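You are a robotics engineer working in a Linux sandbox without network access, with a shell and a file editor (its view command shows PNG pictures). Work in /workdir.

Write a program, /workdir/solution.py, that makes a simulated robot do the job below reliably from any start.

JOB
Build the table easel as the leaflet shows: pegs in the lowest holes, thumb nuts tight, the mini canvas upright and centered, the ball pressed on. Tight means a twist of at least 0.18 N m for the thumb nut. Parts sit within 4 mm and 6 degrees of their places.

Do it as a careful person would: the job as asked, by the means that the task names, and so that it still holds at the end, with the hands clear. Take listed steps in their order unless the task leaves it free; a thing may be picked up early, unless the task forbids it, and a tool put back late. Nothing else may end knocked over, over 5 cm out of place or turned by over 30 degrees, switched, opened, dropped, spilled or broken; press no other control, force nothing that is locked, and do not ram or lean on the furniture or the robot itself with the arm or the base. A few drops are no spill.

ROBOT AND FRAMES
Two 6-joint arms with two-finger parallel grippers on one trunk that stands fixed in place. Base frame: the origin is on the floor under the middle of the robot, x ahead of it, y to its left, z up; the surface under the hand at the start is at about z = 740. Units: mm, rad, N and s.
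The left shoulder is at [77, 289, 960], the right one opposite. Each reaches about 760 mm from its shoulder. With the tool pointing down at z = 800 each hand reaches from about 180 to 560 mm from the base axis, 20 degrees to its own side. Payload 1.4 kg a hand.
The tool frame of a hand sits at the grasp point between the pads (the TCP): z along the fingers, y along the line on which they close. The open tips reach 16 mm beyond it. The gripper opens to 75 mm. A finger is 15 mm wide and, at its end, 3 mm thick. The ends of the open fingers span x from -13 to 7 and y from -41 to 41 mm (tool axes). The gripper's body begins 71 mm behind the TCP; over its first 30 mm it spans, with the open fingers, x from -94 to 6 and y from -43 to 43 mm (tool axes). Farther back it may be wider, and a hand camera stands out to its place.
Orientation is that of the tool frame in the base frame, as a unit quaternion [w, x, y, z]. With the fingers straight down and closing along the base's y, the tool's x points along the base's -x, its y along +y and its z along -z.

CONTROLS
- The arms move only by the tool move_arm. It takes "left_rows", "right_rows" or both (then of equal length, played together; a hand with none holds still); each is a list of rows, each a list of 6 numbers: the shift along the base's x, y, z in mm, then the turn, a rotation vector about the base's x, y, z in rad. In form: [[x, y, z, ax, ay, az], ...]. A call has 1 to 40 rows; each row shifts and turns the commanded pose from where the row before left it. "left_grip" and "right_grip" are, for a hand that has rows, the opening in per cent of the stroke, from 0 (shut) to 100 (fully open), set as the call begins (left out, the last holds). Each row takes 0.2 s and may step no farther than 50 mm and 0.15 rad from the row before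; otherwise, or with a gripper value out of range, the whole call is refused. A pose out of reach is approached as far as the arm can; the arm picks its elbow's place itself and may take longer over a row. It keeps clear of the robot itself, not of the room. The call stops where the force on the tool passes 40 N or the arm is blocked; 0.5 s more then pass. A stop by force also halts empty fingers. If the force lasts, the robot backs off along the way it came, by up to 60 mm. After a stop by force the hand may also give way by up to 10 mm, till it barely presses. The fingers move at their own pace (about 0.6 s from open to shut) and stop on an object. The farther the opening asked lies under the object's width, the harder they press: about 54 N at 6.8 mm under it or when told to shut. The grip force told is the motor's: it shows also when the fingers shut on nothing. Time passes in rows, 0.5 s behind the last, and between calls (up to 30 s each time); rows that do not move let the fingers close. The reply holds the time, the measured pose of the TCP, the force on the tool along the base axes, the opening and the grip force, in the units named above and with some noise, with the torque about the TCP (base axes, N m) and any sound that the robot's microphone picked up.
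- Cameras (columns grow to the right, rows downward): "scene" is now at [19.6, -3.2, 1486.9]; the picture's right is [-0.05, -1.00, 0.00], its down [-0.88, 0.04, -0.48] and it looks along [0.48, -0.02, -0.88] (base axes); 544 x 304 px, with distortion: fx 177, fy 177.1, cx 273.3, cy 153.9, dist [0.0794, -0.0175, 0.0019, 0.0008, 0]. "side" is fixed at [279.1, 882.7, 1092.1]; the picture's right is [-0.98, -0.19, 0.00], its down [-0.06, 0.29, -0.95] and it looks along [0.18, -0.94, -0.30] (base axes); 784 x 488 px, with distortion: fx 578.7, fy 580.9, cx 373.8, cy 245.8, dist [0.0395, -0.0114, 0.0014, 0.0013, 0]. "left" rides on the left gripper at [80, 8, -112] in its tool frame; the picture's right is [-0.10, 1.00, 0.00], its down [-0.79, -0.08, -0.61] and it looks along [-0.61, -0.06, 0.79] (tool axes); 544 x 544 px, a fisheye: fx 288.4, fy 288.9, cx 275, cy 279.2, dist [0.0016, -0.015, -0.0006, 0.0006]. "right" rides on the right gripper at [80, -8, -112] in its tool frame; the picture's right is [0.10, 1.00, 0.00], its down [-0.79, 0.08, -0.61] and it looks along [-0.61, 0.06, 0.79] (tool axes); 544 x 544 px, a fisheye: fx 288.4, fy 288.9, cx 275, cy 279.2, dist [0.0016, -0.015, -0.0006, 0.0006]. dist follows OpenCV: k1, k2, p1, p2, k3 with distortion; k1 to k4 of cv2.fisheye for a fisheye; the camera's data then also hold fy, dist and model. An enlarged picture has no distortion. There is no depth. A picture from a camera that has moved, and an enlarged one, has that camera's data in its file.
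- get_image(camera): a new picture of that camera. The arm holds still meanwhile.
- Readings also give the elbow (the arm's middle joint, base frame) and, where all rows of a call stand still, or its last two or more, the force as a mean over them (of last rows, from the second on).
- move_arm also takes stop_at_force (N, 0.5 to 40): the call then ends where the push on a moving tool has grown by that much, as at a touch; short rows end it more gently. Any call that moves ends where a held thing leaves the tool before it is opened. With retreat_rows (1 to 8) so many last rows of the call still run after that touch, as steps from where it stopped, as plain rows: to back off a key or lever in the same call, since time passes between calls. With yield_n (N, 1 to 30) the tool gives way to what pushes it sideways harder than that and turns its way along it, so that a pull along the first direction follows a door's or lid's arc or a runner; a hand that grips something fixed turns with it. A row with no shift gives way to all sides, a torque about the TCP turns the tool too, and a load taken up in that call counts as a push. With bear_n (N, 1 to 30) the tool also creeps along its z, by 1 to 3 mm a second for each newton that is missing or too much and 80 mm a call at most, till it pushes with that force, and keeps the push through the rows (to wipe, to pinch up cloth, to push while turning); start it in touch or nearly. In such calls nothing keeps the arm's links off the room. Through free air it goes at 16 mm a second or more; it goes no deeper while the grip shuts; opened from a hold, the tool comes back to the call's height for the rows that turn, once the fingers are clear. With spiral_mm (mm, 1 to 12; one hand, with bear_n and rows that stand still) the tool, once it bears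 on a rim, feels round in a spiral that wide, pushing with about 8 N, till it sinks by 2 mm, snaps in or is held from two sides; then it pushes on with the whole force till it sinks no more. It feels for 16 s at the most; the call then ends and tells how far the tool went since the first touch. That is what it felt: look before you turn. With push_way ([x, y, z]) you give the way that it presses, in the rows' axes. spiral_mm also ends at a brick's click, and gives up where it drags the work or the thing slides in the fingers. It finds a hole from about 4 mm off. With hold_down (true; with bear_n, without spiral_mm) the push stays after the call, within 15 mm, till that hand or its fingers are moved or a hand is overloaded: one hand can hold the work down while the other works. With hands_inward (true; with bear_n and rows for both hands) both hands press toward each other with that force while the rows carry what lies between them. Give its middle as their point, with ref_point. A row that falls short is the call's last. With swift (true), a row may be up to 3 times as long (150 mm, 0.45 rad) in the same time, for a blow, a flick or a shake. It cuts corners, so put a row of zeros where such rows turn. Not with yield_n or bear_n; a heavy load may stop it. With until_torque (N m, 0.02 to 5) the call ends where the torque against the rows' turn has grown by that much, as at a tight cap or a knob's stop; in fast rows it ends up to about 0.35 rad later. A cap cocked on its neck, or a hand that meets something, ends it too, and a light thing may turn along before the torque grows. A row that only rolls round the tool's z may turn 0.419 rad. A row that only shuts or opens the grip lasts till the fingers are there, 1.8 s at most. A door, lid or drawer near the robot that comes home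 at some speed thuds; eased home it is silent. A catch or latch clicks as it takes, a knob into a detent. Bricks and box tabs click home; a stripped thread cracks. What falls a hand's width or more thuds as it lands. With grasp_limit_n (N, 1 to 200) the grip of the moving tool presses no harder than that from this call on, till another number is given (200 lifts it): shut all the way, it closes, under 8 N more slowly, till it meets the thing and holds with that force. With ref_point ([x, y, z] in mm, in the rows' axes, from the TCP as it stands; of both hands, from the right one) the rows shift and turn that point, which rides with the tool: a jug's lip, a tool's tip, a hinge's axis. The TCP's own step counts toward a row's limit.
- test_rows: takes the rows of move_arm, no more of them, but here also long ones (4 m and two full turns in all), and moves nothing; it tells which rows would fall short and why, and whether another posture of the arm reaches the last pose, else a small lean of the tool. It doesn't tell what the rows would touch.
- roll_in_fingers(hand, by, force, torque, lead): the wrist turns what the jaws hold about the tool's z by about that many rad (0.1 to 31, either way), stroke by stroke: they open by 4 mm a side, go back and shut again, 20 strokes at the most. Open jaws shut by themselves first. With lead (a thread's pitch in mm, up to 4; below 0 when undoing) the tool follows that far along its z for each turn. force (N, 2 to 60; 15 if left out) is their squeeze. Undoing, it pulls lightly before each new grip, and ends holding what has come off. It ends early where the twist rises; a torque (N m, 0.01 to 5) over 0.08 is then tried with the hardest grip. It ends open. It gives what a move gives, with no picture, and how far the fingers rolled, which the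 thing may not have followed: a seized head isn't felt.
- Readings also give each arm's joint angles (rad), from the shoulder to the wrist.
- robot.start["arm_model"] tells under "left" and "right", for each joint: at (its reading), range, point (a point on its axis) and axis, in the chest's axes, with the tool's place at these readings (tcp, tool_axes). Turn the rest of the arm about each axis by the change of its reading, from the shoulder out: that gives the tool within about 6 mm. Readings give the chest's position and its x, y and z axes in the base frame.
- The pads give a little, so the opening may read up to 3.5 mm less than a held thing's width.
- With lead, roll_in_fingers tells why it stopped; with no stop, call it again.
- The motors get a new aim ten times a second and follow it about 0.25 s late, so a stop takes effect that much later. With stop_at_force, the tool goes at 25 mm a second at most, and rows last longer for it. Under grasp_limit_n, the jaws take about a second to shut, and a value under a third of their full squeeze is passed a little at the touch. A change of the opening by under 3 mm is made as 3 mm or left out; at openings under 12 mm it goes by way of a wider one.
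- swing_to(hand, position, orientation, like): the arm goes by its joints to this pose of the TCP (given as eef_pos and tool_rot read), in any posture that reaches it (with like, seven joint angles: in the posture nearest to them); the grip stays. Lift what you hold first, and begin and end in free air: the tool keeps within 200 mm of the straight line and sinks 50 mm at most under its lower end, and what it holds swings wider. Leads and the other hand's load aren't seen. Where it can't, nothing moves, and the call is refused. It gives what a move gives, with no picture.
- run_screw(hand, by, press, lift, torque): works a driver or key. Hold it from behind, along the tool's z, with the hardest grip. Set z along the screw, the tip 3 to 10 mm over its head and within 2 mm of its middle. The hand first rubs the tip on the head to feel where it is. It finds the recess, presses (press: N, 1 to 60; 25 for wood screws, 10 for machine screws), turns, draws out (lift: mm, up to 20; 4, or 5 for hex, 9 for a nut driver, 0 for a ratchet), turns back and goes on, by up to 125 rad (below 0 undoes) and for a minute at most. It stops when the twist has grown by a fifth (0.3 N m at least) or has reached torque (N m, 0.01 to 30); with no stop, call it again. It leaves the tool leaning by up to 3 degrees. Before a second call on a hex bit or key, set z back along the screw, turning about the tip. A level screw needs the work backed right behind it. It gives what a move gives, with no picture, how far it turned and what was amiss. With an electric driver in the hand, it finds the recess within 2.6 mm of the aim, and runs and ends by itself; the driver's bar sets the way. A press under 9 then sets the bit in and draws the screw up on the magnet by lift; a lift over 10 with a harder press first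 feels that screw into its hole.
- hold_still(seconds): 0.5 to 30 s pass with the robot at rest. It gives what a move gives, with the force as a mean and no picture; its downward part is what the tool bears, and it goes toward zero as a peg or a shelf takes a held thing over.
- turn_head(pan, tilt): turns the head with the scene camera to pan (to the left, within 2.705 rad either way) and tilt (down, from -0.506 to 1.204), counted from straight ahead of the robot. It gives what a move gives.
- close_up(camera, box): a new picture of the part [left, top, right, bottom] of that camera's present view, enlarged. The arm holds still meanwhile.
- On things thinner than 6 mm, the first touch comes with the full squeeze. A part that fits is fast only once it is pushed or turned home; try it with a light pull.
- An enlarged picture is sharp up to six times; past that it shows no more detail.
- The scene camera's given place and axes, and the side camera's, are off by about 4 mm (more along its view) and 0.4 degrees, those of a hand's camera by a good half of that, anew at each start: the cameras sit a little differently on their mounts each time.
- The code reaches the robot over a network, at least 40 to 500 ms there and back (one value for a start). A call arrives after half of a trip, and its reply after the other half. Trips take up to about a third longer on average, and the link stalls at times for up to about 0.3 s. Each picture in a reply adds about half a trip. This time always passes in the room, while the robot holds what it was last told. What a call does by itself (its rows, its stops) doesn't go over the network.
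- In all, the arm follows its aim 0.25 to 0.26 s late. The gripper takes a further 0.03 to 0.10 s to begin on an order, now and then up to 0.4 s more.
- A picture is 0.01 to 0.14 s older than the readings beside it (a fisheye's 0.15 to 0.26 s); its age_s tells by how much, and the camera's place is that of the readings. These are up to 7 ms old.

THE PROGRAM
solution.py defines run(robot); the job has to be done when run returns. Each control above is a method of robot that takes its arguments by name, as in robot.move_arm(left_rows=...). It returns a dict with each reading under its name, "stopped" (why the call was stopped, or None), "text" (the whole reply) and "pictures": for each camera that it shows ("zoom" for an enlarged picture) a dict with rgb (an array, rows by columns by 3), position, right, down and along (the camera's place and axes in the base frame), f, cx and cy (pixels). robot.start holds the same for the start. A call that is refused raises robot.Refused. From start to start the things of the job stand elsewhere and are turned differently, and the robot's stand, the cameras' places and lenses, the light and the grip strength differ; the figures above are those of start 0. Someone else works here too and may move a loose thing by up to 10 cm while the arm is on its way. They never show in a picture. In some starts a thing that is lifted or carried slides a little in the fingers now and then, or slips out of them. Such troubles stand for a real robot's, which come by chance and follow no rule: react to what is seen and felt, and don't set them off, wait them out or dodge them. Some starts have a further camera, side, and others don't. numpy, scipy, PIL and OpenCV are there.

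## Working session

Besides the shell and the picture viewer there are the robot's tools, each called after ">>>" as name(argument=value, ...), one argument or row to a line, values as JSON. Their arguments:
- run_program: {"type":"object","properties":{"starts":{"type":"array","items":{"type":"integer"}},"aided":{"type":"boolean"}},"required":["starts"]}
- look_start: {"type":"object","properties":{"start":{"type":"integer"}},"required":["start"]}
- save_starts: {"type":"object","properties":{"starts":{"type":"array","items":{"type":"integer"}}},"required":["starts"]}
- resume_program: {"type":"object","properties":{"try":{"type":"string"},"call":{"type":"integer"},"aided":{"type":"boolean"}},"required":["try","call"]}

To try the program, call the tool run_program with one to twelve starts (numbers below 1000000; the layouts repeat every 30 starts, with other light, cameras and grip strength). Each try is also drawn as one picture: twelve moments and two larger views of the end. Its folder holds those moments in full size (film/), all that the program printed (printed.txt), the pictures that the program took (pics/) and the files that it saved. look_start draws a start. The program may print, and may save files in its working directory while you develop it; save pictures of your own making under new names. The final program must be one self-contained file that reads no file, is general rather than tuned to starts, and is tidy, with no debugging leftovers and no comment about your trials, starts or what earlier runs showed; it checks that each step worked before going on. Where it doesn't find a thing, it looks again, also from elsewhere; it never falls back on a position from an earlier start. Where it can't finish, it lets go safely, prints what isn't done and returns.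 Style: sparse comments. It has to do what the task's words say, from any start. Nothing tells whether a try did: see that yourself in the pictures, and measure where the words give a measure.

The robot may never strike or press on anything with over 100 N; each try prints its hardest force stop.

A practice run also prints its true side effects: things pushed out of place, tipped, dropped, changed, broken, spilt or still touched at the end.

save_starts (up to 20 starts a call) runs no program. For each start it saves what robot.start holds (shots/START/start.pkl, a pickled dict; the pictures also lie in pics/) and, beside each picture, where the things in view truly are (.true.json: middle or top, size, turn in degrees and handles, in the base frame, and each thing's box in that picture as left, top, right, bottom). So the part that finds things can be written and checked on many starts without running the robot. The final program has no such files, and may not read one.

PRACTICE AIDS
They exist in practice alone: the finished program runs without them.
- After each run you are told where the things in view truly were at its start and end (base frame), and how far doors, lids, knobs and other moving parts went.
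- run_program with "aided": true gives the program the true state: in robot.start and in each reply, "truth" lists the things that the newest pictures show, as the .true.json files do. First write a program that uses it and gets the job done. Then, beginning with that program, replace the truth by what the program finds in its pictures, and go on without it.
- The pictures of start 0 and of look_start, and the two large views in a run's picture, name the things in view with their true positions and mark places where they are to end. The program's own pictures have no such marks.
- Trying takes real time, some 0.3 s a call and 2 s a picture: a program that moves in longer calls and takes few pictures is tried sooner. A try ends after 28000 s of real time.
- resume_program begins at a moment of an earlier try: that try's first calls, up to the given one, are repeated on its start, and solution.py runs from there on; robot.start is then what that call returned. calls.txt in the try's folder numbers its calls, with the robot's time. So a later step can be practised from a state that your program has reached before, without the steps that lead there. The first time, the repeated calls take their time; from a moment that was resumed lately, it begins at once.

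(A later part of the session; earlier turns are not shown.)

```bash
cd /workdir; cat src/l_nut.py; sed -n 70,121p src/i_grips.py
```

```text
# ---------------------------------------------------------------- the thumb nuts and the ball

NOTCH = 7.5 * DEG
KNOB_PITCHES = np.arange(-6, 7) * NOTCH
KNOB_GRIPS = np.array([frame((0, 0, 13), rot(EY * a) @ -EZ, EY) @ shift(z=-PAD) for a in KNOB_PITCHES])
KNOB_GAP, TWIST = 37.0, 0.28


class Fastener(Fitter):
    def knob_frame(self, seat):
        return pose(self.seated[seat].world()[:3, 3], self.beam()[:3, :3])

    def stroke_plan(self, seat, wanted):
        """The arm, the grip and the angle of the longest stroke round a knob's axis, up to the notches wanted."""
        grips = np.array([turn(EZ, -a * NOTCH) for a in range(48)]) @ KNOB_GRIPS[:, None]
        T = self.knob_frame(seat) @ grips
        runs = np.stack([T, T @ shift(z=-30)], 2)
        bodies = [t for t in self.things if t is not self.seated[seat]] + self.fixtures
        plans = []
        for arm in self.arms:
            q, room = arm.joints(runs)
            ok = (room > (0.12, 0.05)).all(-1) & (np.abs(q - np.roll(q, 1, 1)).max((2, 3)) < 0.35)
            ok[ok] = self.room_cost(arm, runs[ok], np.full(ok.sum(), KNOB_GAP + 3), bodies) < 3
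            notches = np.cumprod([np.roll(ok, -k, 1) for k in range(wanted + 1)], 0).sum(0) - 1
            merit = notches - 2 * np.abs(KNOB_PITCHES + 2 * NOTCH)[:, None] + np.clip(room[..., 0], 0, 0.5)
            best = np.unravel_index(merit.argmax(), merit.shape)
            plans.append((merit[best], arm, grips[best], notches[best] * NOTCH))
        return max(plans, key=lambda p: p[0])[1:]

    def straddle(self, seat, wanted):
        """Sets open fingers round a knob that has been put on."""
        arm, grip, span = self.stroke_plan(seat, wanted)
        log("STROKE", arm.hand, span / DEG)
        if span < min(2, wanted - 1) * NOTCH:
            raise Trouble(f"no hand can work the {seat.kind}")
        self.park(self.other(arm))
        self.go(arm, arm.joints(self.knob_frame(seat) @ grip @ shift(z=-30))[0], KNOB_GAP + 3)
        for back in (12, 0):
            self.find_seated(arm, seat)
            arm.slide(self.knob_frame(seat) @ grip @ shift(z=-back), 6, trust=0.4)
        return arm, grip, span

    def wind(self, arm, seat, grip, angle, pace=NOTCH, **options):
        """Swings the hand round the stud to that angle from the start of its stroke."""
        W = self.knob_frame(seat) @ shift(z=-1)
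        now = 1.5 - wrap(yaw_of(inv(W) @ arm.T @ inv(grip)) + 1.5)
        angles = np.linspace(now, angle, int(abs(angle - now) / pace) + 2)[1:]
        return arm.trace([W @ turn(EZ, -a) @ grip for a in angles], 1, 3, **options)

    def tighten(self, seat):
        """Runs the nut down in long strokes, then makes it tight in a slow one that stops at the twist."""
        arm, grip, span = self.straddle(seat, 21)
        turned, unseen, snug = 0.0, 0.0, False
        while turned < 60:
            angle, pace, stop = (min(span, 26 * DEG), 1.5 * DEG, TWIST) if snug else (span, NOTCH, TWIST / 2)
            reply = self.wind(arm, seat, grip, angle, pace, gap=0, trust=0, until_torque=stop)
            twist = np.dot(reply[arm.hand + "_wrist_torque"], self.beam()[:3, 2])
            met, gripped = "torque" in (arm.stopped or ""), 21 < arm.gap < 28
            log("  stroke", snug, met, round(twist, 2), arm.gap, arm.force)
            if not gripped or arm.stopped and not met:
                self.seated[seat].doubted = True
                raise Trouble("the fingers lost the nut")
            tight, snug = snug and (met or twist > TWIST + 0.04), met or twist > 0.2
            self.wind(arm, seat, grip, 0, gap=KNOB_GAP, trust=0.3)
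            turned, unseen = turned + angle, unseen + angle
            if unseen > 7 or snug:
                unseen = 0.0
                self.find_seated(arm, seat, RIVALS[:3] if tight else ())
                if tight and self.height(seat) < 2.2:
                    self.fastened.add(seat)
                    return self.withdraw(arm)
        raise Trouble("the nut doesn't get tight")

    def press(self, seat):
        """Pushes the ball till it snaps on, keeping the hand on the mast's line as the arm bends."""
        arm, grip, _ = self.straddle(seat, 1)
        for most in (18, 26, 33):
            arm.set_gap(0)
            T, way, depth, snapped = arm.T, self.way_out(seat), 0, False
            while 21 < arm.gap < 28 and depth < 50 and not (snapped or arm.stopped or arm.force @ way > most):
                depth += 2
                snapped = "snap" in arm.trace([moved(T, -way * depth)], trust=0.8, pushing=way)["text"]
                log("  press", depth, arm.force, snapped)
            if not arm.stopped:
                arm.trace(line(moved(T, -way * depth), moved(T, -way), 5), trust=0)
            arm.set_gap(KNOB_GAP)
            if snapped:
                self.fastened.add(seat)
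                self.straighten(arm, seat, grip)
                return self.withdraw(arm)
            self.find_seated(arm, seat)
            arm.slide(T, 3, trust=1)
        self.seated[seat].doubted = True
        raise Trouble("the ball doesn't snap on")

    def straighten(self, arm, seat, grip):
        """Draws the frame forward by the ball, held lightly, and eases it back, so that it sags less in its sockets."""
        self.find_seated(arm, seat)
        arm.slide(self.knob_frame(seat) @ grip, 6, trust=0.4)
        way, back = self.way_out(seat), self.beam()[:3, 1]
        lean = apply(self.guide(seat), seat.lead) - apply(self.beam(), seat.lead)
        upright = moved(arm.T, (lean @ way) * way - lean)
        log("  LEAN", self.beam()[:3, :3].T @ lean)
        try:
            arm.play([STILL] * 8, 0, grasp_limit_n=6)
            for forward in (15, 3):
                arm.slide(moved(upright, -forward * back), 2, trust=0)
                log("  drawn", self.beam()[:3, :3].T @ (arm.T - upright)[:3, 3], arm.gap, arm.force)
        finally:
            arm.set_gap(KNOB_GAP, grasp_limit_n=200)

# How far beside its mouth a part still goes in, and how far it may stand out once it is home.
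CAPTURE = dict(upright=1.7, peg=1.3, ledge=2, rail=1.1, nut=1, mast=2.5, canvas=1.6, clamp=2, ball=1.2)
HIGHEST = dict(upright=1.6, peg=1.9, ledge=2, rail=1.6, nut=2.5, mast=2, canvas=2.2, clamp=2.5, ball=2.5)


class Seat:
    """A part's place on the easel: its equivalent poses in the beam's axes, and the straight way in.

    mouths are the distances from the seat at which its leading point (beam axes, when seated) enters something;
    play is how loosely it sits, about that point; tell is how far from there a camera best sees whether it is home.
    """

    def __init__(self, kind, T, turns, lead, mouths, play, travel=None, out=EZ, side=0):
        self.kind, self.lead, self.mouths, self.play = kind, np.array(lead, float), mouths, play
        self.travel, self.out, self.side, self.capture = travel or mouths[0], out, side, CAPTURE[kind]
        self.span, self.tell = 110 if kind in ("ledge", "rail", "canvas") else 0, 230 if kind == "mast" else 10
        self.details = (-SOCKET_X, SOCKET_X) if kind == "rail" else ()
        self.poses = np.array([T @ turn(EZ, 2 * math.pi * i / turns) for i in range(turns)])
        stops = np.linspace(0, self.travel + 8, max(4, int(self.travel / 22) + 1))
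        self.ways = np.stack([moved(self.poses, out * s) for s in stops], 1)

    def runs(self, shut, width):
        """The different runs of the tool (beam axes) for these grips, a grip of each, and the run by grip and pose."""
        grip, way = np.indices((len(shut), len(self.poses))).reshape(2, -1)
        first, which = distinct(np.c_[(self.poses[way] @ shut[grip]).reshape(-1, 16), width[grip]])
        return self.ways[way[first]] @ shut[grip[first], None], grip[first], which.reshape(len(shut), -1)


def easel_seats():
    hole, shoulder, stud, dowel = (z - SOCKET_DEPTH for z in (42, 148.4, 176, 256))
    ledge, rail_top, foot = hole + 7, shoulder + 16, -SOCKET_DEPTH
    sides = list(enumerate((-SOCKET_X, SOCKET_X)))
    return ([Seat("upright", shift(x, 0, foot), 2, (x, 0, foot), [SOCKET_DEPTH], (0.15, 0.15, 0.4, 0.7, 0.7, 1), side=i)
             for i, x in sides]
            + [Seat("peg", shift(x, -21.2, hole) @ turn(EX, -math.pi / 2), 36, (x, 16.8, hole), [24.8],
                    (0.3, 0.3, 1.5, 1.5, 1.5, 0), out=-EY, side=i) for i, x in sides]
            + [Seat("ledge", shift(0, -LEDGE_HOLES, ledge), 1, (0, 0, ledge), [shoulder - ledge],
                    (0.7, 0.7, 0.7, 2.5, 0.4, 0.5), stud - ledge),
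               Seat("rail", shift(0, 0, shoulder), 2, (0, 0, shoulder), [stud - shoulder],
                    (1.2, 1.5, 0.4, 1, 0.3, 0.7))]
            + [Seat("nut", shift(x, 0, rail_top), 24, (x, 0, rail_top), [stud - rail_top],
                    (1, 1.5, 1.5, 1, 1, 0), side=i) for i, x in sides]
            + [Seat("mast", shift(0, 0, foot), 2, (0, 0, foot), [z - foot for z in (rail_top, ledge + 20, 0)],
                    (0.2, 0.2, 0.5, 0.6, 0.5, 0.8)),
               Seat("canvas", shift(0, -25.7, ledge + 12), 1, (0, -25.7, ledge + 12), [8], (2, 1.5, 0.6, 2, 0.3, 0.7)),
               Seat("clamp", shift(0, -CLAMP_HOLE, ledge + 155), 1, (0, 0, ledge + 162), [dowel - 8.5 - ledge - 162, 7],
                    (1.5, 2, 1.5, 2, 1, 2), dowel - ledge - 155),
               Seat("ball", shift(0, 0, dowel - 8.5), 24, (0, 0, dowel - 8.5), [8.5], (1.5, 2, 1.5, 0, 0, 0))])


SEATS = easel_seats()
```

```bash
cd /workdir; ls; cat build.sh; cat summ.sh; wc -l src/*.py; df -h . | tail -1
```

```text
__pycache__
armx.pkl
build.sh
calls.py
dev_head.py
dl.sh
drop.sh
e1.py
e2.py
e3.py
e4.py
err.pkl
exp1.py
exp2.py
exp3.py
exp4.py
exp5.py
fake.py
final.py
geo.json
geo.py
geo_new.json
head.txt
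lastlog.sh
lib.py
meas.py
off.py
old
part.sh
pic.py
pics
prune.sh
runs
seg.sh
shots
solution.py
src
start0
study.py
study2.py
sub.py
summ.sh
t_ball.py
t_can2.py
t_canvas.py
t_col.py
t_col2.py
t_col3.py
t_det.py
t_drag.py
t_err0.py
t_err1.py
t_err2.py
t_err3.py
t_far.py
t_fing.py
t_fl.py
t_geo.py
t_grip.py
t_grip2.py
t_hold.py
t_kin.py
t_lag.py
t_mem.py
t_mos.py
t_pick.py
t_pitch.py
t_q.py
t_rail.py
t_reach.py
t_replay.py
t_rew.py
t_site.py
t_small.py
t_surv.py
t_tmp.py
t_tumble.py
t_view.py
tile.py
tmp
x1.py
x10.py
x11.py
x12.py
x13.py
x14.py
x15.py
x16.py
x17.py
x18.py
x19.py
x2.py
x20.py
x21.py
x22.py
x23.py
x24.py
x25.py
x26.py
x3.py
x4.py
x5.py
x6.py
x7.py
x8.py
x9.py
xall.py
xprep.py
xr.py
#!/bin/bash
# build.sh extra.py...  -> solution.py (dev build)
cd /workdir; cat src/[a-y]_*.py dev_head.py "$@" > solution.py; python -m py_compile solution.py && wc -l solution.py
#!/bin/bash
# summ.sh NNN : one short block per start
cd /workdir; for d in runs/$1_*; do echo "== $d miss $(grep -c ^MISS $d/log.txt) stir $(grep -c ^STIR $d/log.txt) jam $(grep -c ^JAM $d/log.txt) staged $(grep -c ^put $d/log.txt) calls $(wc -l < $d/calls.txt) last $(grep ^CLOCK $d/log.txt | tail -1 | cut -d" " -f2-5)"; grep -n -e ^TROUBLE -e ^RESEAT -e ^DONE -e Error -e 'left the tool' -e 'thud' $d/log.txt | cut -c1-110 | head -${2:-8}; grep ^VERDICT $d/log.txt; done
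   103 src/a_geom.py
    61 src/b_kin.py
    70 src/c_cam.py
   116 src/d_shape.py
    86 src/e_parts.py
   243 src/f_fit.py
   194 src/g_arm.py
   139 src/h_plan.py
   121 src/i_grips.py
   224 src/i_plot.py
   131 src/j_bench.py
   315 src/j_survey.py
   390 src/k_handle.py
   387 src/l_mate.py
   112 src/l_nut.py
   156 src/m_site.py
   244 src/n_build.py
  3092 total
/dev/vda        252G   27G   55G  33% /
```

```bash
cd /workdir; diff -rq src old/src_079; ./build.sh x10.py xall.py; cp -r src old/src_080; cat x10.py xall.py; cat head.txt
```

```text
3184 solution.py
def job(b, first, last=99):
    t0 = time.time()
    try:
        for n, (name, step, attempts) in list(enumerate(b.building() + b.tidying() + b.checking(), -4))[first + 4:last + 5]:
            b.persist(step, attempts); save('p' if n == -2 else f'{n + 1}', b)
            log('CLOCK', n, name.split()[-1], round(time.time() - t0), round(time.process_time()), *[judge(b, k).lstrip('abcdefghijklmnopqrstuvwxyz') for k in range(min(n + 1, 12))])
        log('DONE', round(time.time() - t0), round(time.process_time()))
    except Exception:
        log('FAILED', traceback.format_exc())
    b.stand_back()
    log('VERDICT', *[judge(b, n, n == 0) for n in range(12)])
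def run(robot):
    job(Builder(Spy(robot)), -4)
"""Builds the table easel from its kit.

The parts are found by fitting their shapes to the edges in the pictures. Each arm learns the errors of its readings
from its own camera, and every joint is made under the eyes of both hand cameras and checked before the next.
"""
```

>>> run_program(
  starts=[326,327,328,329,330,331,332,333,334,335],
  aided=true,
)

```text
start 326: the program ran to its end; ended at 1667 s after 726 calls; force stops 0; side effects: none; picture: runs/080_start326/film.png
truly, at the start (base frame, mm): easel base middle [300.0, 160.0, 764.0], turned 4.0 degrees; easel upright middle [313.0, 359.0, 748.0], turned -9.0 degrees; ledge peg middle [458.0, -242.0, 747.0], turned 173.0 degrees; easel upright middle [382.0, 382.0, 748.0], turned -14.0 degrees; ledge peg middle [327.0, -173.0, 747.0], turned -171.0 degrees; canvas ledge middle [329.0, -28.0, 750.0], turned -171.0 degrees; cross rail middle [574.0, -10.0, 748.0], turned -83.0 degrees; easel mast middle [248.0, 447.0, 746.0], turned 7.0 degrees; mini canvas middle [499.0, 429.0, 821.0], turned -105.0 degrees; canvas clamp middle [550.0, -214.0, 753.0], turned -172.0 degrees; thumb nut middle [486.0, -50.0, 747.0], turned -51.0 degrees; thumb nut middle [443.0, -163.0, 747.0], turned -169.0 degrees; mast ball middle [481.0, 162.0, 751.0], turned -37.0 degrees; peg holder middle [260.0, -250.0, 755.0], turned -90.0 degrees; canvas holder middle [500.0, 429.0, 755.0], turned -105.0 degrees; wine charm box middle [280.0, -690.0, 753.0], turned -82.0 degrees
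truly, at the end (base frame, mm): easel base middle [333.0, 24.0, 764.0], turned 165.0 degrees; easel upright middle [273.0, 52.0, 848.0], turned -17.0 degrees; ledge peg middle [401.0, 29.0, 803.0], turned 158.0 degrees; easel upright middle [398.0, 17.0, 848.0], turned -17.0 degrees; ledge peg middle [277.0, 64.0, 803.0], turned 160.0 degrees; canvas ledge middle [341.0, 53.0, 821.0], turned 164.0 degrees; cross rail middle [333.0, 22.0, 916.0], turned -15.0 degrees; easel mast middle [334.0, 27.0, 887.0], turned -15.0 degrees; mini canvas middle [339.0, 49.0, 898.0], turned 164.0 degrees; canvas clamp middle [334.0, 22.0, 976.0], turned 165.0 degrees; thumb nut middle [394.0, 3.0, 931.0], turned -111.0 degrees; thumb nut middle [269.0, 38.0, 931.0], turned -145.0 degrees; mast ball middle [328.0, 3.0, 1014.0], turned -87.0 degrees; wine charm box middle [280.0, -690.0, 753.0], turned -82.0 degrees; peg holder middle [260.0, -250.0, 755.0], turned -90.0 degrees; canvas holder middle [500.0, 429.0, 755.0], turned -105.0 degrees

start 327: the program ran to its end; ended at 1882 s after 879 calls; force stops 0; side effects: none; picture: runs/080_start327/film.png
truly, at the start (base frame, mm): easel base middle [523.0, 64.0, 764.0], turned -86.0 degrees; easel upright middle [470.0, 326.0, 748.0], turned -6.0 degrees; ledge peg middle [647.0, -245.0, 747.0], turned -32.0 degrees; easel upright middle [568.0, 310.0, 748.0], turned 9.0 degrees; ledge peg middle [504.0, -378.0, 747.0], turned 174.0 degrees; canvas ledge middle [498.0, -226.0, 750.0], turned -87.0 degrees; cross rail middle [372.0, 4.0, 748.0], turned 104.0 degrees; easel mast middle [403.0, 341.0, 746.0], turned 6.0 degrees; mini canvas middle [733.0, 329.0, 821.0], turned -113.0 degrees; canvas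 clamp middle [625.0, -105.0, 753.0], turned 6.0 degrees; thumb nut middle [559.0, -375.0, 747.0], turned -105.0 degrees; thumb nut middle [587.0, -272.0, 747.0], turned 122.0 degrees; mast ball middle [574.0, -197.0, 751.0], turned -11.0 degrees; peg holder middle [410.0, -350.0, 755.0], turned -90.0 degrees; wine charm box middle [430.0, -790.0, 753.0], turned -82.0 degrees
truly, at the end (base frame, mm): easel base middle [438.0, -143.0, 764.0], turned 89.0 degrees; easel upright middle [448.0, -208.0, 848.0], turned 88.0 degrees; ledge peg middle [462.0, -79.0, 803.0], turned 94.0 degrees; easel upright middle [450.0, -79.0, 848.0], turned 88.0 degrees; ledge peg middle [460.0, -209.0, 803.0], turned 85.0 degrees; canvas ledge middle [468.0, -144.0, 821.0], turned 89.0 degrees; cross rail middle [436.0, -143.0, 916.0], turned 89.0 degrees; easel mast middle [441.0, -144.0, 887.0], turned 89.0 degrees; mini canvas middle [464.0, -145.0, 898.0], turned 89.0 degrees; canvas clamp middle [437.0, -143.0, 976.0], turned 89.0 degrees; thumb nut middle [433.0, -208.0, 931.0], turned -45.0 degrees; thumb nut middle [436.0, -78.0, 931.0], turned -135.0 degrees; mast ball middle [416.0, -143.0, 1014.0], turned -17.0 degrees; peg holder middle [410.0, -350.0, 755.0], turned -90.0 degrees

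start 328: the program ran to its end; ended at 1937 s after 818 calls; force stops 0; side effects: none; picture: runs/080_start328/film.png
truly, at the start (base frame, mm): easel base middle [566.0, 212.0, 764.0], turned -102.0 degrees; easel upright middle [464.0, 542.0, 748.0], turned 2.0 degrees; ledge peg middle [671.0, -166.0, 747.0], turned 44.0 degrees; easel upright middle [513.0, 503.0, 748.0], turned -4.0 degrees; ledge peg middle [697.0, -34.0, 747.0], turned 85.0 degrees; canvas ledge middle [530.0, 37.0, 750.0], turned 0.0 degrees; cross rail middle [368.0, 70.0, 748.0], turned 91.0 degrees; easel mast middle [394.0, 456.0, 746.0], turned -11.0 degrees; mini canvas middle [696.0, 527.0, 821.0], turned -73.0 degrees; canvas clamp middle [475.0, -86.0, 753.0], turned -96.0 degrees; thumb nut middle [614.0, -69.0, 747.0], turned 144.0 degrees; thumb nut middle [503.0, -159.0, 747.0], turned -39.0 degrees; mast ball middle [384.0, 291.0, 751.0], turned 166.0 degrees; peg holder middle [410.0, -150.0, 755.0], turned -90.0 degrees; wine charm box middle [430.0, -590.0, 753.0], turned -82.0 degrees; varnish jar middle [430.0, -690.0, 760.0], turned -90.0 degrees
truly, at the end (base frame, mm): easel base middle [418.0, 75.0, 764.0], turned 89.0 degrees; easel upright middle [430.0, 140.0, 848.0], turned 88.0 degrees; ledge peg middle [440.0, 9.0, 803.0], turned 89.0 degrees; easel upright middle [428.0, 9.0, 848.0], turned 88.0 degrees; ledge peg middle [444.0, 140.0, 803.0], turned 96.0 degrees; canvas ledge middle [448.0, 74.0, 821.0], turned 89.0 degrees; cross rail middle [416.0, 74.0, 916.0], turned 89.0 degrees; easel mast middle [421.0, 75.0, 887.0], turned 89.0 degrees; mini canvas middle [444.0, 75.0, 898.0], turned 89.0 degrees; canvas clamp middle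 [418.0, 75.0, 976.0], turned 89.0 degrees; thumb nut middle [415.0, 140.0, 931.0], turned -166.0 degrees; thumb nut middle [414.0, 10.0, 931.0], turned -52.0 degrees; mast ball middle [397.0, 75.0, 1015.0], turned 104.0 degrees; wine charm box middle [430.0, -590.0, 753.0], turned -82.0 degrees; varnish jar middle [430.0, -690.0, 760.0], turned -90.0 degrees; brush box middle [540.0, -630.0, 751.0], turned -92.0 degrees

start 329: the program ran to its end; ended at 1641 s after 783 calls; force stops 0; side effects: none; picture: runs/080_start329/film.png
truly, at the start (base frame, mm): easel base middle [484.0, 225.0, 764.0], turned -6.0 degrees; easel upright middle [393.0, 461.0, 748.0], turned -5.0 degrees; ledge peg middle [407.0, 94.0, 747.0], turned 130.0 degrees; easel upright middle [456.0, 510.0, 748.0], turned 6.0 degrees; ledge peg middle [312.0, 48.0, 747.0], turned -39.0 degrees; canvas ledge middle [469.0, 29.0, 750.0], turned -1.0 degrees; cross rail middle [477.0, -45.0, 748.0], turned 5.0 degrees; easel mast middle [323.0, 531.0, 746.0], turned -8.0 degrees; mini canvas middle [577.0, 562.0, 821.0], turned -108.0 degrees; canvas clamp middle [565.0, -108.0, 753.0], turned -93.0 degrees; thumb nut middle [311.0, 254.0, 747.0], turned -66.0 degrees; thumb nut middle [546.0, -191.0, 747.0], turned 167.0 degrees; mast ball middle [673.0, 264.0, 751.0], turned 121.0 degrees; wine charm box middle [380.0, -590.0, 753.0], turned -82.0 degrees; peg holder middle [360.0, -150.0, 755.0], turned -90.0 degrees; varnish jar middle [380.0, -690.0, 760.0], turned -90.0 degrees
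truly, at the end (base frame, mm): easel base middle [413.0, 219.0, 764.0], turned -165.0 degrees; easel upright middle [347.0, 213.0, 848.0], turned 14.0 degrees; ledge peg middle [470.0, 258.0, 803.0], turned -168.0 degrees; easel upright middle [472.0, 246.0, 848.0], turned 14.0 degrees; ledge peg middle [344.0, 225.0, 803.0], turned -161.0 degrees; canvas ledge middle [405.0, 248.0, 821.0], turned -165.0 degrees; cross rail middle [414.0, 217.0, 916.0], turned 15.0 degrees; easel mast middle [412.0, 222.0, 887.0], turned 15.0 degrees; mini canvas middle [407.0, 244.0, 898.0], turned -165.0 degrees; canvas clamp middle [413.0, 218.0, 976.0], turned -165.0 degrees; thumb nut middle [476.0, 232.0, 931.0], turned 112.0 degrees; thumb nut middle [351.0, 198.0, 931.0], turned 144.0 degrees; mast ball middle [418.0, 198.0, 1015.0], turned 142.0 degrees; wine charm box middle [380.0, -590.0, 753.0], turned -82.0 degrees; varnish jar middle [380.0, -690.0, 760.0], turned -90.0 degrees; brush box middle [490.0, -630.0, 751.0], turned -92.0 degrees

start 330: the program ran to its end; ended at 2144 s after 957 calls; force stops 0; side effects: none; picture: runs/080_start330/film.png
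truly, at the start (base frame, mm): easel base middle [558.0, 5.0, 764.0], turned 171.0 degrees; easel upright middle [430.0, 271.0, 748.0], turned 2.0 degrees; ledge peg middle [523.0, -274.0, 747.0], turned -21.0 degrees; easel upright middle [465.0, 286.0, 748.0], turned 0.0 degrees; ledge peg middle [379.0, -59.0, 747.0], turned 47.0 degrees; canvas ledge middle [422.0, -468.0, 750.0], turned 13.0 degrees; cross rail middle [606.0, -392.0, 748.0], turned -120.0 degrees; easel mast middle [350.0, 282.0, 746.0], turned 9.0 degrees; mini canvas middle [553.0, 322.0, 821.0], turned -78.0 degrees; canvas clamp middle [584.0, -149.0, 753.0], turned -62.0 degrees; thumb nut middle [455.0, -226.0, 747.0], turned 110.0 degrees; thumb nut middle [311.0, -239.0, 747.0], turned -123.0 degrees; mast ball middle [330.0, 52.0, 751.0], turned 50.0 degrees; peg holder middle [360.0, -350.0, 755.0], turned -90.0 degrees; canvas holder middle [554.0, 322.0, 755.0], turned -78.0 degrees
truly, at the end (base frame, mm): easel base middle [377.0, 19.0, 764.0], turned 90.0 degrees; easel upright middle [388.0, 84.0, 848.0], turned 89.0 degrees; ledge peg middle [400.0, -46.0, 803.0], turned 116.0 degrees; easel upright middle [388.0, -46.0, 848.0], turned 90.0 degrees; ledge peg middle [400.0, 84.0, 803.0], turned 95.0 degrees; canvas ledge middle [407.0, 20.0, 821.0], turned 90.0 degrees; cross rail middle [375.0, 20.0, 916.0], turned -90.0 degrees; easel mast middle [380.0, 19.0, 887.0], turned 90.0 degrees; mini canvas middle [402.0, 18.0, 898.0], turned 90.0 degrees; canvas clamp middle [376.0, 19.0, 976.0], turned 90.0 degrees; thumb nut middle [373.0, -46.0, 931.0], turned 83.0 degrees; thumb nut middle [373.0, 84.0, 931.0], turned -100.0 degrees; mast ball middle [355.0, 20.0,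 1014.0], turned -179.0 degrees; peg holder middle [360.0, -350.0, 755.0], turned -90.0 degrees; canvas holder middle [548.0, 321.0, 755.0], turned -78.0 degrees

start 331: the program ran to its end; ended at 1938 s after 898 calls; force stops 0; side effects: none; picture: runs/080_start331/film.png
truly, at the start (base frame, mm): easel base middle [551.0, 133.0, 764.0], turned 5.0 degrees; easel upright middle [566.0, 399.0, 748.0], turned -11.0 degrees; ledge peg middle [392.0, -389.0, 747.0], turned -2.0 degrees; easel upright middle [450.0, 337.0, 748.0], turned 12.0 degrees; ledge peg middle [378.0, 53.0, 747.0], turned -50.0 degrees; canvas ledge middle [574.0, -83.0, 750.0], turned 20.0 degrees; cross rail middle [549.0, -243.0, 748.0], turned 17.0 degrees; easel mast middle [378.0, 291.0, 746.0], turned 0.0 degrees; mini canvas middle [738.0, 366.0, 821.0], turned -99.0 degrees; canvas clamp middle [723.0, 56.0, 753.0], turned -112.0 degrees; thumb nut middle [494.0, -325.0, 747.0], turned -168.0 degrees; thumb nut middle [420.0, -159.0, 747.0], turned 130.0 degrees; mast ball middle [729.0, -206.0, 751.0], turned -16.0 degrees; peg holder middle [410.0, -300.0, 755.0], turned -90.0 degrees; wine charm box middle [430.0, -740.0, 753.0], turned -82.0 degrees
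truly, at the end (base frame, mm): easel base middle [413.0, -104.0, 764.0], turned 89.0 degrees; easel upright middle [425.0, -39.0, 848.0], turned 88.0 degrees; ledge peg middle [434.0, -169.0, 803.0], turned 95.0 degrees; easel upright middle [422.0, -169.0, 848.0], turned 89.0 degrees; ledge peg middle [437.0, -39.0, 803.0], turned 82.0 degrees; canvas ledge middle [443.0, -103.0, 821.0], turned 89.0 degrees; cross rail middle [410.0, -103.0, 915.0], turned 89.0 degrees; easel mast middle [415.0, -103.0, 887.0], turned 89.0 degrees; mini canvas middle [437.0, -102.0, 898.0], turned 89.0 degrees; canvas clamp middle [410.0, -102.0, 976.0], turned 89.0 degrees; thumb nut middle [407.0, -168.0, 930.0], turned 83.0 degrees; thumb nut middle [409.0, -38.0, 930.0], turned 31.0 degrees; mast ball middle [389.0, -102.0, 1014.0], turned 30.0 degrees; peg holder middle [410.0, -300.0, 755.0], turned -90.0 degrees; wine charm box middle [430.0, -740.0, 753.0], turned -82.0 degrees

start 332: the program ran to its end; ended at 1856 s after 888 calls; force stops 0; side effects: none; picture: runs/080_start332/film.png
truly, at the start (base frame, mm): easel base middle [517.0, 110.0, 764.0], turned -87.0 degrees; easel upright middle [418.0, 458.0, 748.0], turned -3.0 degrees; ledge peg middle [388.0, -104.0, 747.0], turned 152.0 degrees; easel upright middle [565.0, 392.0, 748.0], turned -6.0 degrees; ledge peg middle [440.0, -213.0, 747.0], turned 76.0 degrees; canvas ledge middle [533.0, -52.0, 750.0], turned 3.0 degrees; cross rail middle [580.0, -152.0, 748.0], turned -13.0 degrees; easel mast middle [347.0, 341.0, 746.0], turned -3.0 degrees; mini canvas middle [721.0, 381.0, 821.0], turned -85.0 degrees; canvas clamp middle [296.0, -123.0, 753.0], turned -178.0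 degrees; thumb nut middle [362.0, -43.0, 747.0], turned -45.0 degrees; thumb nut middle [468.0, -362.0, 747.0], turned -4.0 degrees; mast ball middle [523.0, -291.0, 751.0], turned -48.0 degrees; peg holder middle [360.0, -250.0, 755.0], turned -90.0 degrees
truly, at the end (base frame, mm): easel base middle [389.0, 92.0, 764.0], turned -180.0 degrees; easel upright middle [454.0, 103.0, 848.0], turned -2.0 degrees; ledge peg middle [324.0, 114.0, 803.0], turned 173.0 degrees; easel upright middle [323.0, 103.0, 848.0], turned -2.0 degrees; ledge peg middle [454.0, 116.0, 803.0], turned 172.0 degrees; canvas ledge middle [389.0, 122.0, 821.0], turned -180.0 degrees; cross rail middle [389.0, 90.0, 916.0], turned 0.0 degrees; easel mast middle [388.0, 95.0, 887.0], turned 0.0 degrees; mini canvas middle [388.0, 118.0, 898.0], turned 180.0 degrees; canvas clamp middle [388.0, 91.0, 976.0], turned 180.0 degrees; thumb nut middle [454.0, 88.0, 931.0], turned -105.0 degrees; thumb nut middle [324.0, 88.0, 931.0], turned -69.0 degrees; mast ball middle [388.0, 70.0, 1014.0], turned 13.0 degrees; peg holder middle [360.0, -250.0, 755.0], turned -90.0 degrees; wine charm box middle [380.0, -690.0, 753.0], turned -82.0 degrees

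start 333: the program ran to its end; ended at 1830 s after 765 calls; force stops 0; side effects: none; picture: runs/080_start333/film.png
truly, at the start (base frame, mm): easel base middle [486.0, 133.0, 764.0], turned -156.0 degrees; easel upright middle [363.0, 415.0, 748.0], turned 0.0 degrees; ledge peg middle [492.0, -23.0, 747.0], turned -146.0 degrees; easel upright middle [435.0, 426.0, 748.0], turned 24.0 degrees; ledge peg middle [395.0, -168.0, 747.0], turned 33.0 degrees; canvas ledge middle [410.0, -91.0, 750.0], turned 179.0 degrees; cross rail middle [527.0, -323.0, 748.0], turned 169.0 degrees; easel mast middle [302.0, 468.0, 746.0], turned 3.0 degrees; mini canvas middle [600.0, 466.0, 821.0], turned -121.0 degrees; canvas clamp middle [589.0, -82.0, 753.0], turned 146.0 degrees; thumb nut middle [445.0, -241.0, 747.0], turned -155.0 degrees; thumb nut middle [311.0, -10.0, 747.0], turned 108.0 degrees; mast ball middle [389.0, -231.0, 751.0], turned 161.0 degrees; peg holder middle [310.0, -200.0, 755.0], turned -90.0 degrees
truly, at the end (base frame, mm): easel base middle [338.0, 49.0, 764.0], turned 180.0 degrees; easel upright middle [273.0, 61.0, 848.0], turned -2.0 degrees; ledge peg middle [273.0, 73.0, 803.0], turned -177.0 degrees; easel upright middle [403.0, 60.0, 848.0], turned -2.0 degrees; ledge peg middle [403.0, 71.0, 803.0], turned 175.0 degrees; canvas ledge middle [339.0, 79.0, 821.0], turned 180.0 degrees; cross rail middle [339.0, 47.0, 916.0], turned 180.0 degrees; easel mast middle [338.0, 52.0, 887.0], turned 0.0 degrees; mini canvas middle [338.0, 75.0, 898.0], turned 179.0 degrees; canvas clamp middle [338.0, 48.0, 976.0], turned 179.0 degrees; thumb nut middle [403.0, 45.0, 931.0], turned -156.0 degrees; thumb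 nut middle [273.0, 46.0, 931.0], turned -120.0 degrees; mast ball middle [338.0, 27.0, 1014.0], turned -164.0 degrees; wine charm box middle [330.0, -640.0, 753.0], turned -82.0 degrees; varnish jar middle [330.0, -740.0, 760.0], turned -90.0 degrees; brush box middle [440.0, -680.0, 751.0], turned -92.0 degrees

start 334: the program ran to its end; ended at 1754 s after 782 calls; force stops 0; side effects: none; picture: runs/080_start334/film.png
truly, at the start (base frame, mm): easel base middle [564.0, 191.0, 764.0], turned -1.0 degrees; easel upright middle [504.0, 469.0, 748.0], turned -1.0 degrees; ledge peg middle [318.0, 257.0, 747.0], turned 81.0 degrees; easel upright middle [440.0, 514.0, 748.0], turned 10.0 degrees; ledge peg middle [305.0, -113.0, 747.0], turned -107.0 degrees; canvas ledge middle [332.0, 25.0, 750.0], turned -91.0 degrees; cross rail middle [476.0, 38.0, 748.0], turned -20.0 degrees; easel mast middle [368.0, 565.0, 746.0], turned 1.0 degrees; mini canvas middle [652.0, 498.0, 821.0], turned -114.0 degrees; canvas clamp middle [604.0, -154.0, 753.0], turned 76.0 degrees; thumb nut middle [432.0, -110.0, 747.0], turned 76.0 degrees; thumb nut middle [584.0, -245.0, 747.0], turned 10.0 degrees; mast ball middle [540.0, -67.0, 751.0], turned -75.0 degrees; wine charm box middle [380.0, -590.0, 753.0], turned -82.0 degrees; peg holder middle [360.0, -150.0, 755.0], turned -90.0 degrees; varnish jar middle [380.0, -690.0, 760.0], turned -90.0 degrees
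truly, at the end (base frame, mm): easel base middle [408.0, 33.0, 764.0], turned 164.0 degrees; easel upright middle [474.0, 26.0, 848.0], turned -17.0 degrees; ledge peg middle [478.0, 38.0, 803.0], turned 157.0 degrees; easel upright middle [349.0, 61.0, 848.0], turned -17.0 degrees; ledge peg middle [353.0, 73.0, 803.0], turned 157.0 degrees; canvas ledge middle [417.0, 62.0, 821.0], turned 164.0 degrees; cross rail middle [408.0, 31.0, 916.0], turned -16.0 degrees; easel mast middle [409.0, 36.0, 887.0], turned -16.0 degrees; mini canvas middle [416.0, 58.0, 898.0], turned 164.0 degrees; canvas clamp middle [409.0, 32.0, 976.0], turned 164.0 degrees; thumb nut middle [345.0, 47.0, 931.0], turned -7.0 degrees; thumb nut middle [470.0, 12.0, 931.0], turned -13.0 degrees; mast ball middle [403.0, 12.0, 1014.0], turned -92.0 degrees; wine charm box middle [380.0, -590.0, 753.0], turned -82.0 degrees; varnish jar middle [380.0, -690.0, 760.0], turned -90.0 degrees; brush box middle [490.0, -630.0, 751.0], turned -92.0 degrees

start 335: the program ran to its end; ended at 1784 s after 836 calls; force stops 0; side effects: none; picture: runs/080_start335/film.png
truly, at the start (base frame, mm): easel base middle [536.0, 175.0, 764.0], turned 61.0 degrees; easel upright middle [392.0, 445.0, 748.0], turned -10.0 degrees; ledge peg middle [371.0, 83.0, 747.0], turned 152.0 degrees; easel upright middle [457.0, 476.0, 748.0], turned 1.0 degrees; ledge peg middle [315.0, 114.0, 747.0], turned 146.0 degrees; canvas ledge middle [472.0, -24.0, 750.0], turned 2.0 degrees; cross rail middle [481.0, -147.0, 748.0], turned 5.0 degrees; easel mast middle [337.0, 494.0, 746.0], turned 2.0 degrees; mini canvas middle [611.0, 493.0, 821.0], turned -63.0 degrees; canvas clamp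 middle [297.0, -127.0, 753.0], turned -4.0 degrees; thumb nut middle [618.0, -210.0, 747.0], turned 117.0 degrees; thumb nut middle [480.0, -233.0, 747.0], turned -147.0 degrees; mast ball middle [620.0, -64.0, 751.0], turned -145.0 degrees; wine charm box middle [380.0, -640.0, 753.0], turned -82.0 degrees; peg holder middle [360.0, -200.0, 755.0], turned -90.0 degrees; varnish jar middle [380.0, -740.0, 760.0], turned -90.0 degrees
truly, at the end (base frame, mm): easel base middle [367.0, 29.0, 764.0], turned 88.0 degrees; easel upright middle [380.0, 94.0, 848.0], turned 87.0 degrees; ledge peg middle [388.0, -36.0, 803.0], turned 86.0 degrees; easel upright middle [376.0, -36.0, 848.0], turned 87.0 degrees; ledge peg middle [392.0, 94.0, 803.0], turned 92.0 degrees; canvas ledge middle [397.0, 29.0, 821.0], turned 88.0 degrees; cross rail middle [365.0, 29.0, 916.0], turned 88.0 degrees; easel mast middle [370.0, 29.0, 887.0], turned 88.0 degrees; mini canvas middle [392.0, 27.0, 898.0], turned 88.0 degrees; canvas clamp middle [366.0, 29.0, 976.0], turned 88.0 degrees; thumb nut middle [365.0, 94.0, 931.0], turned -165.0 degrees; thumb nut middle [361.0, -36.0, 931.0], turned 126.0 degrees; mast ball middle [345.0, 30.0, 1014.0], turned -76.0 degrees; wine charm box middle [380.0, -640.0, 753.0], turned -82.0 degrees; varnish jar middle [380.0, -740.0, 760.0], turned -90.0 degrees; peg holder middle [360.0, -200.0, 755.0], turned -90.0 degrees
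```

```bash
cd /workdir; ./summ.sh 080 6
```

```text
== runs/080_start326 miss 0 stir 0 jam 4 staged 2 calls 726 last 15 ball 1196 144
701:DONE 1196 144
VERDICT upright[0,1,0] upright[0,0,0] peg[1,-1,0] peg[-1,-2,-1] ledge[0,0,-1] rail[-1,1,1] nut[1,1,1] nut[0,0,1] mast[0,2,0] canvas[1,3,-1] clamp[-1,4,-1] ball[-1,4,-2]
== runs/080_start327 miss 0 stir 1 jam 2 staged 6 calls 879 last 15 ball 1462 183
151:TROUBLE the upright isn't where it was 
633:RESEAT canvas right 0.9584336302726336 False
809:DONE 1462 183
VERDICT upright[0,0,0] upright[-1,1,0] peg[-1,-1,0] peg[-1,-1,0] ledge[0,0,-1] rail[0,2,1] nut[0,1,1] nut[0,0,1] mast[-1,2,0] canvas[-2,3,-1] clamp[0,3,-1] ball[0,4,-2]
== runs/080_start328 miss 0 stir 1 jam 3 staged 6 calls 818 last 15 ball 1423 170
627:RESEAT canvas left 1.3477940840408162 False
789:DONE 1423 170
VERDICT upright[-1,0,0] upright[0,1,0] peg[-1,-1,0] peg[0,-3,-1] ledge[0,0,-1] rail[-1,2,1] nut[0,0,1] nut[0,1,1] mast[0,2,0] canvas[0,3,-1] clamp[0,2,-1] ball[0,3,-1]
== runs/080_start329 miss 0 stir 0 jam 0 staged 4 calls 783 last 15 ball 1151 145
216:TROUBLE the peg isn't where it was 
749:DONE 1151 145
VERDICT upright[1,1,0] upright[0,0,0] peg[0,-1,0] peg[0,-2,0] ledge[0,0,-1] rail[0,2,1] nut[1,1,1] nut[0,1,1] mast[0,2,0] canvas[-1,3,-1] clamp[0,3,-1] ball[1,4,-1]
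== runs/080_start330 miss 0 stir 1 jam 12 staged 6 calls 957 last 15 ball 1551 179
106:TROUBLE the right hand's camera doesn't find the parts where the head saw them 
307:RESEAT upright right 0.8833333333333333 False
343:RESEAT upright right 0.8833333333333333 True
958:DONE 1551 179
VERDICT upright[0,1,0] upright[0,1,0] peg[0,-1,0] peg[0,-1,0] ledge[1,0,-1] rail[1,2,1] nut[0,1,1] nut[0,1,1] mast[0,2,0] canvas[-1,4,-1] clamp[0,3,-1] ball[1,4,-2]
== runs/080_start331 miss 2 stir 2 jam 4 staged 6 calls 898 last 15 ball 1453 175
773:RESEAT canvas right 1.808324808100418 False
828:DONE 1453 175
VERDICT upright[0,1,0] upright[0,1,0] peg[0,0,0] peg[0,-1,0] ledge[2,0,-1] rail[1,3,0] nut[1,2,0] nut[1,2,0] mast[1,3,0] canvas[2,5,-1] clamp[2,5,-1] ball[2,6,-1]
== runs/080_start332 miss 5 stir 6 jam 1 staged 3 calls 888 last 15 ball 1440 162
451:TROUBLE the nut doesn't go in 
696:RESEAT canvas left 1.7282553062545911 False
857:DONE 1440 162
VERDICT upright[0,1,0] upright[1,1,0] peg[0,-2,-1] peg[0,0,0] ledge[0,0,-1] rail[0,2,1] nut[0,1,1] nut[0,1,1] mast[1,2,0] canvas[1,3,-1] clamp[1,3,-1] ball[1,4,-2]
== runs/080_start333 miss 0 stir 0 jam 4 staged 3 calls 765 last 15 ball 1295 148
283:   # 258 move_arm stopped in row 4 (right hand): the held thing left the tool; the commanded pose is now t
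284:TROUBLE the right arm was stopped: stopped in row 4 (right hand): the held thing left the tool; the comman
745:DONE 1295 148
VERDICT upright[0,1,0] upright[0,0,0] peg[0,0,0] peg[0,-2,-1] ledge[-1,0,-1] rail[-1,2,1] nut[0,1,1] nut[0,0,1] mast[0,2,0] canvas[0,3,-1] clamp[0,3,-1] ball[0,4,-2]
== runs/080_start334 miss 0 stir 0 jam 3 staged 4 calls 782 last 15 ball 1234 148
718:DONE 1234 148
VERDICT upright[0,0,0] upright[-1,1,0] peg[-1,-2,-1] peg[-1,-2,0] ledge[-1,0,-1] rail[-1,1,1] nut[0,0,1] nut[-1,1,1] mast[0,2,0] canvas[-1,3,-1] clamp[-1,3,-1] ball[-1,4,-2]
== runs/080_start335 miss 0 stir 1 jam 3 staged 4 calls 836 last 15 ball 1328 172
239:RESEAT upright left 0.6632011962627399 False
638:RESEAT canvas right 1.5973556123550163 False
799:DONE 1328 172
VERDICT upright[0,0,0] upright[0,1,0] peg[1,-2,0] peg[1,-1,0] ledge[1,0,-1] rail[0,2,1] nut[0,1,1] nut[0,1,1] mast[0,2,0] canvas[-1,4,-1] clamp[0,3,-1] ball[0,4,-2]
```

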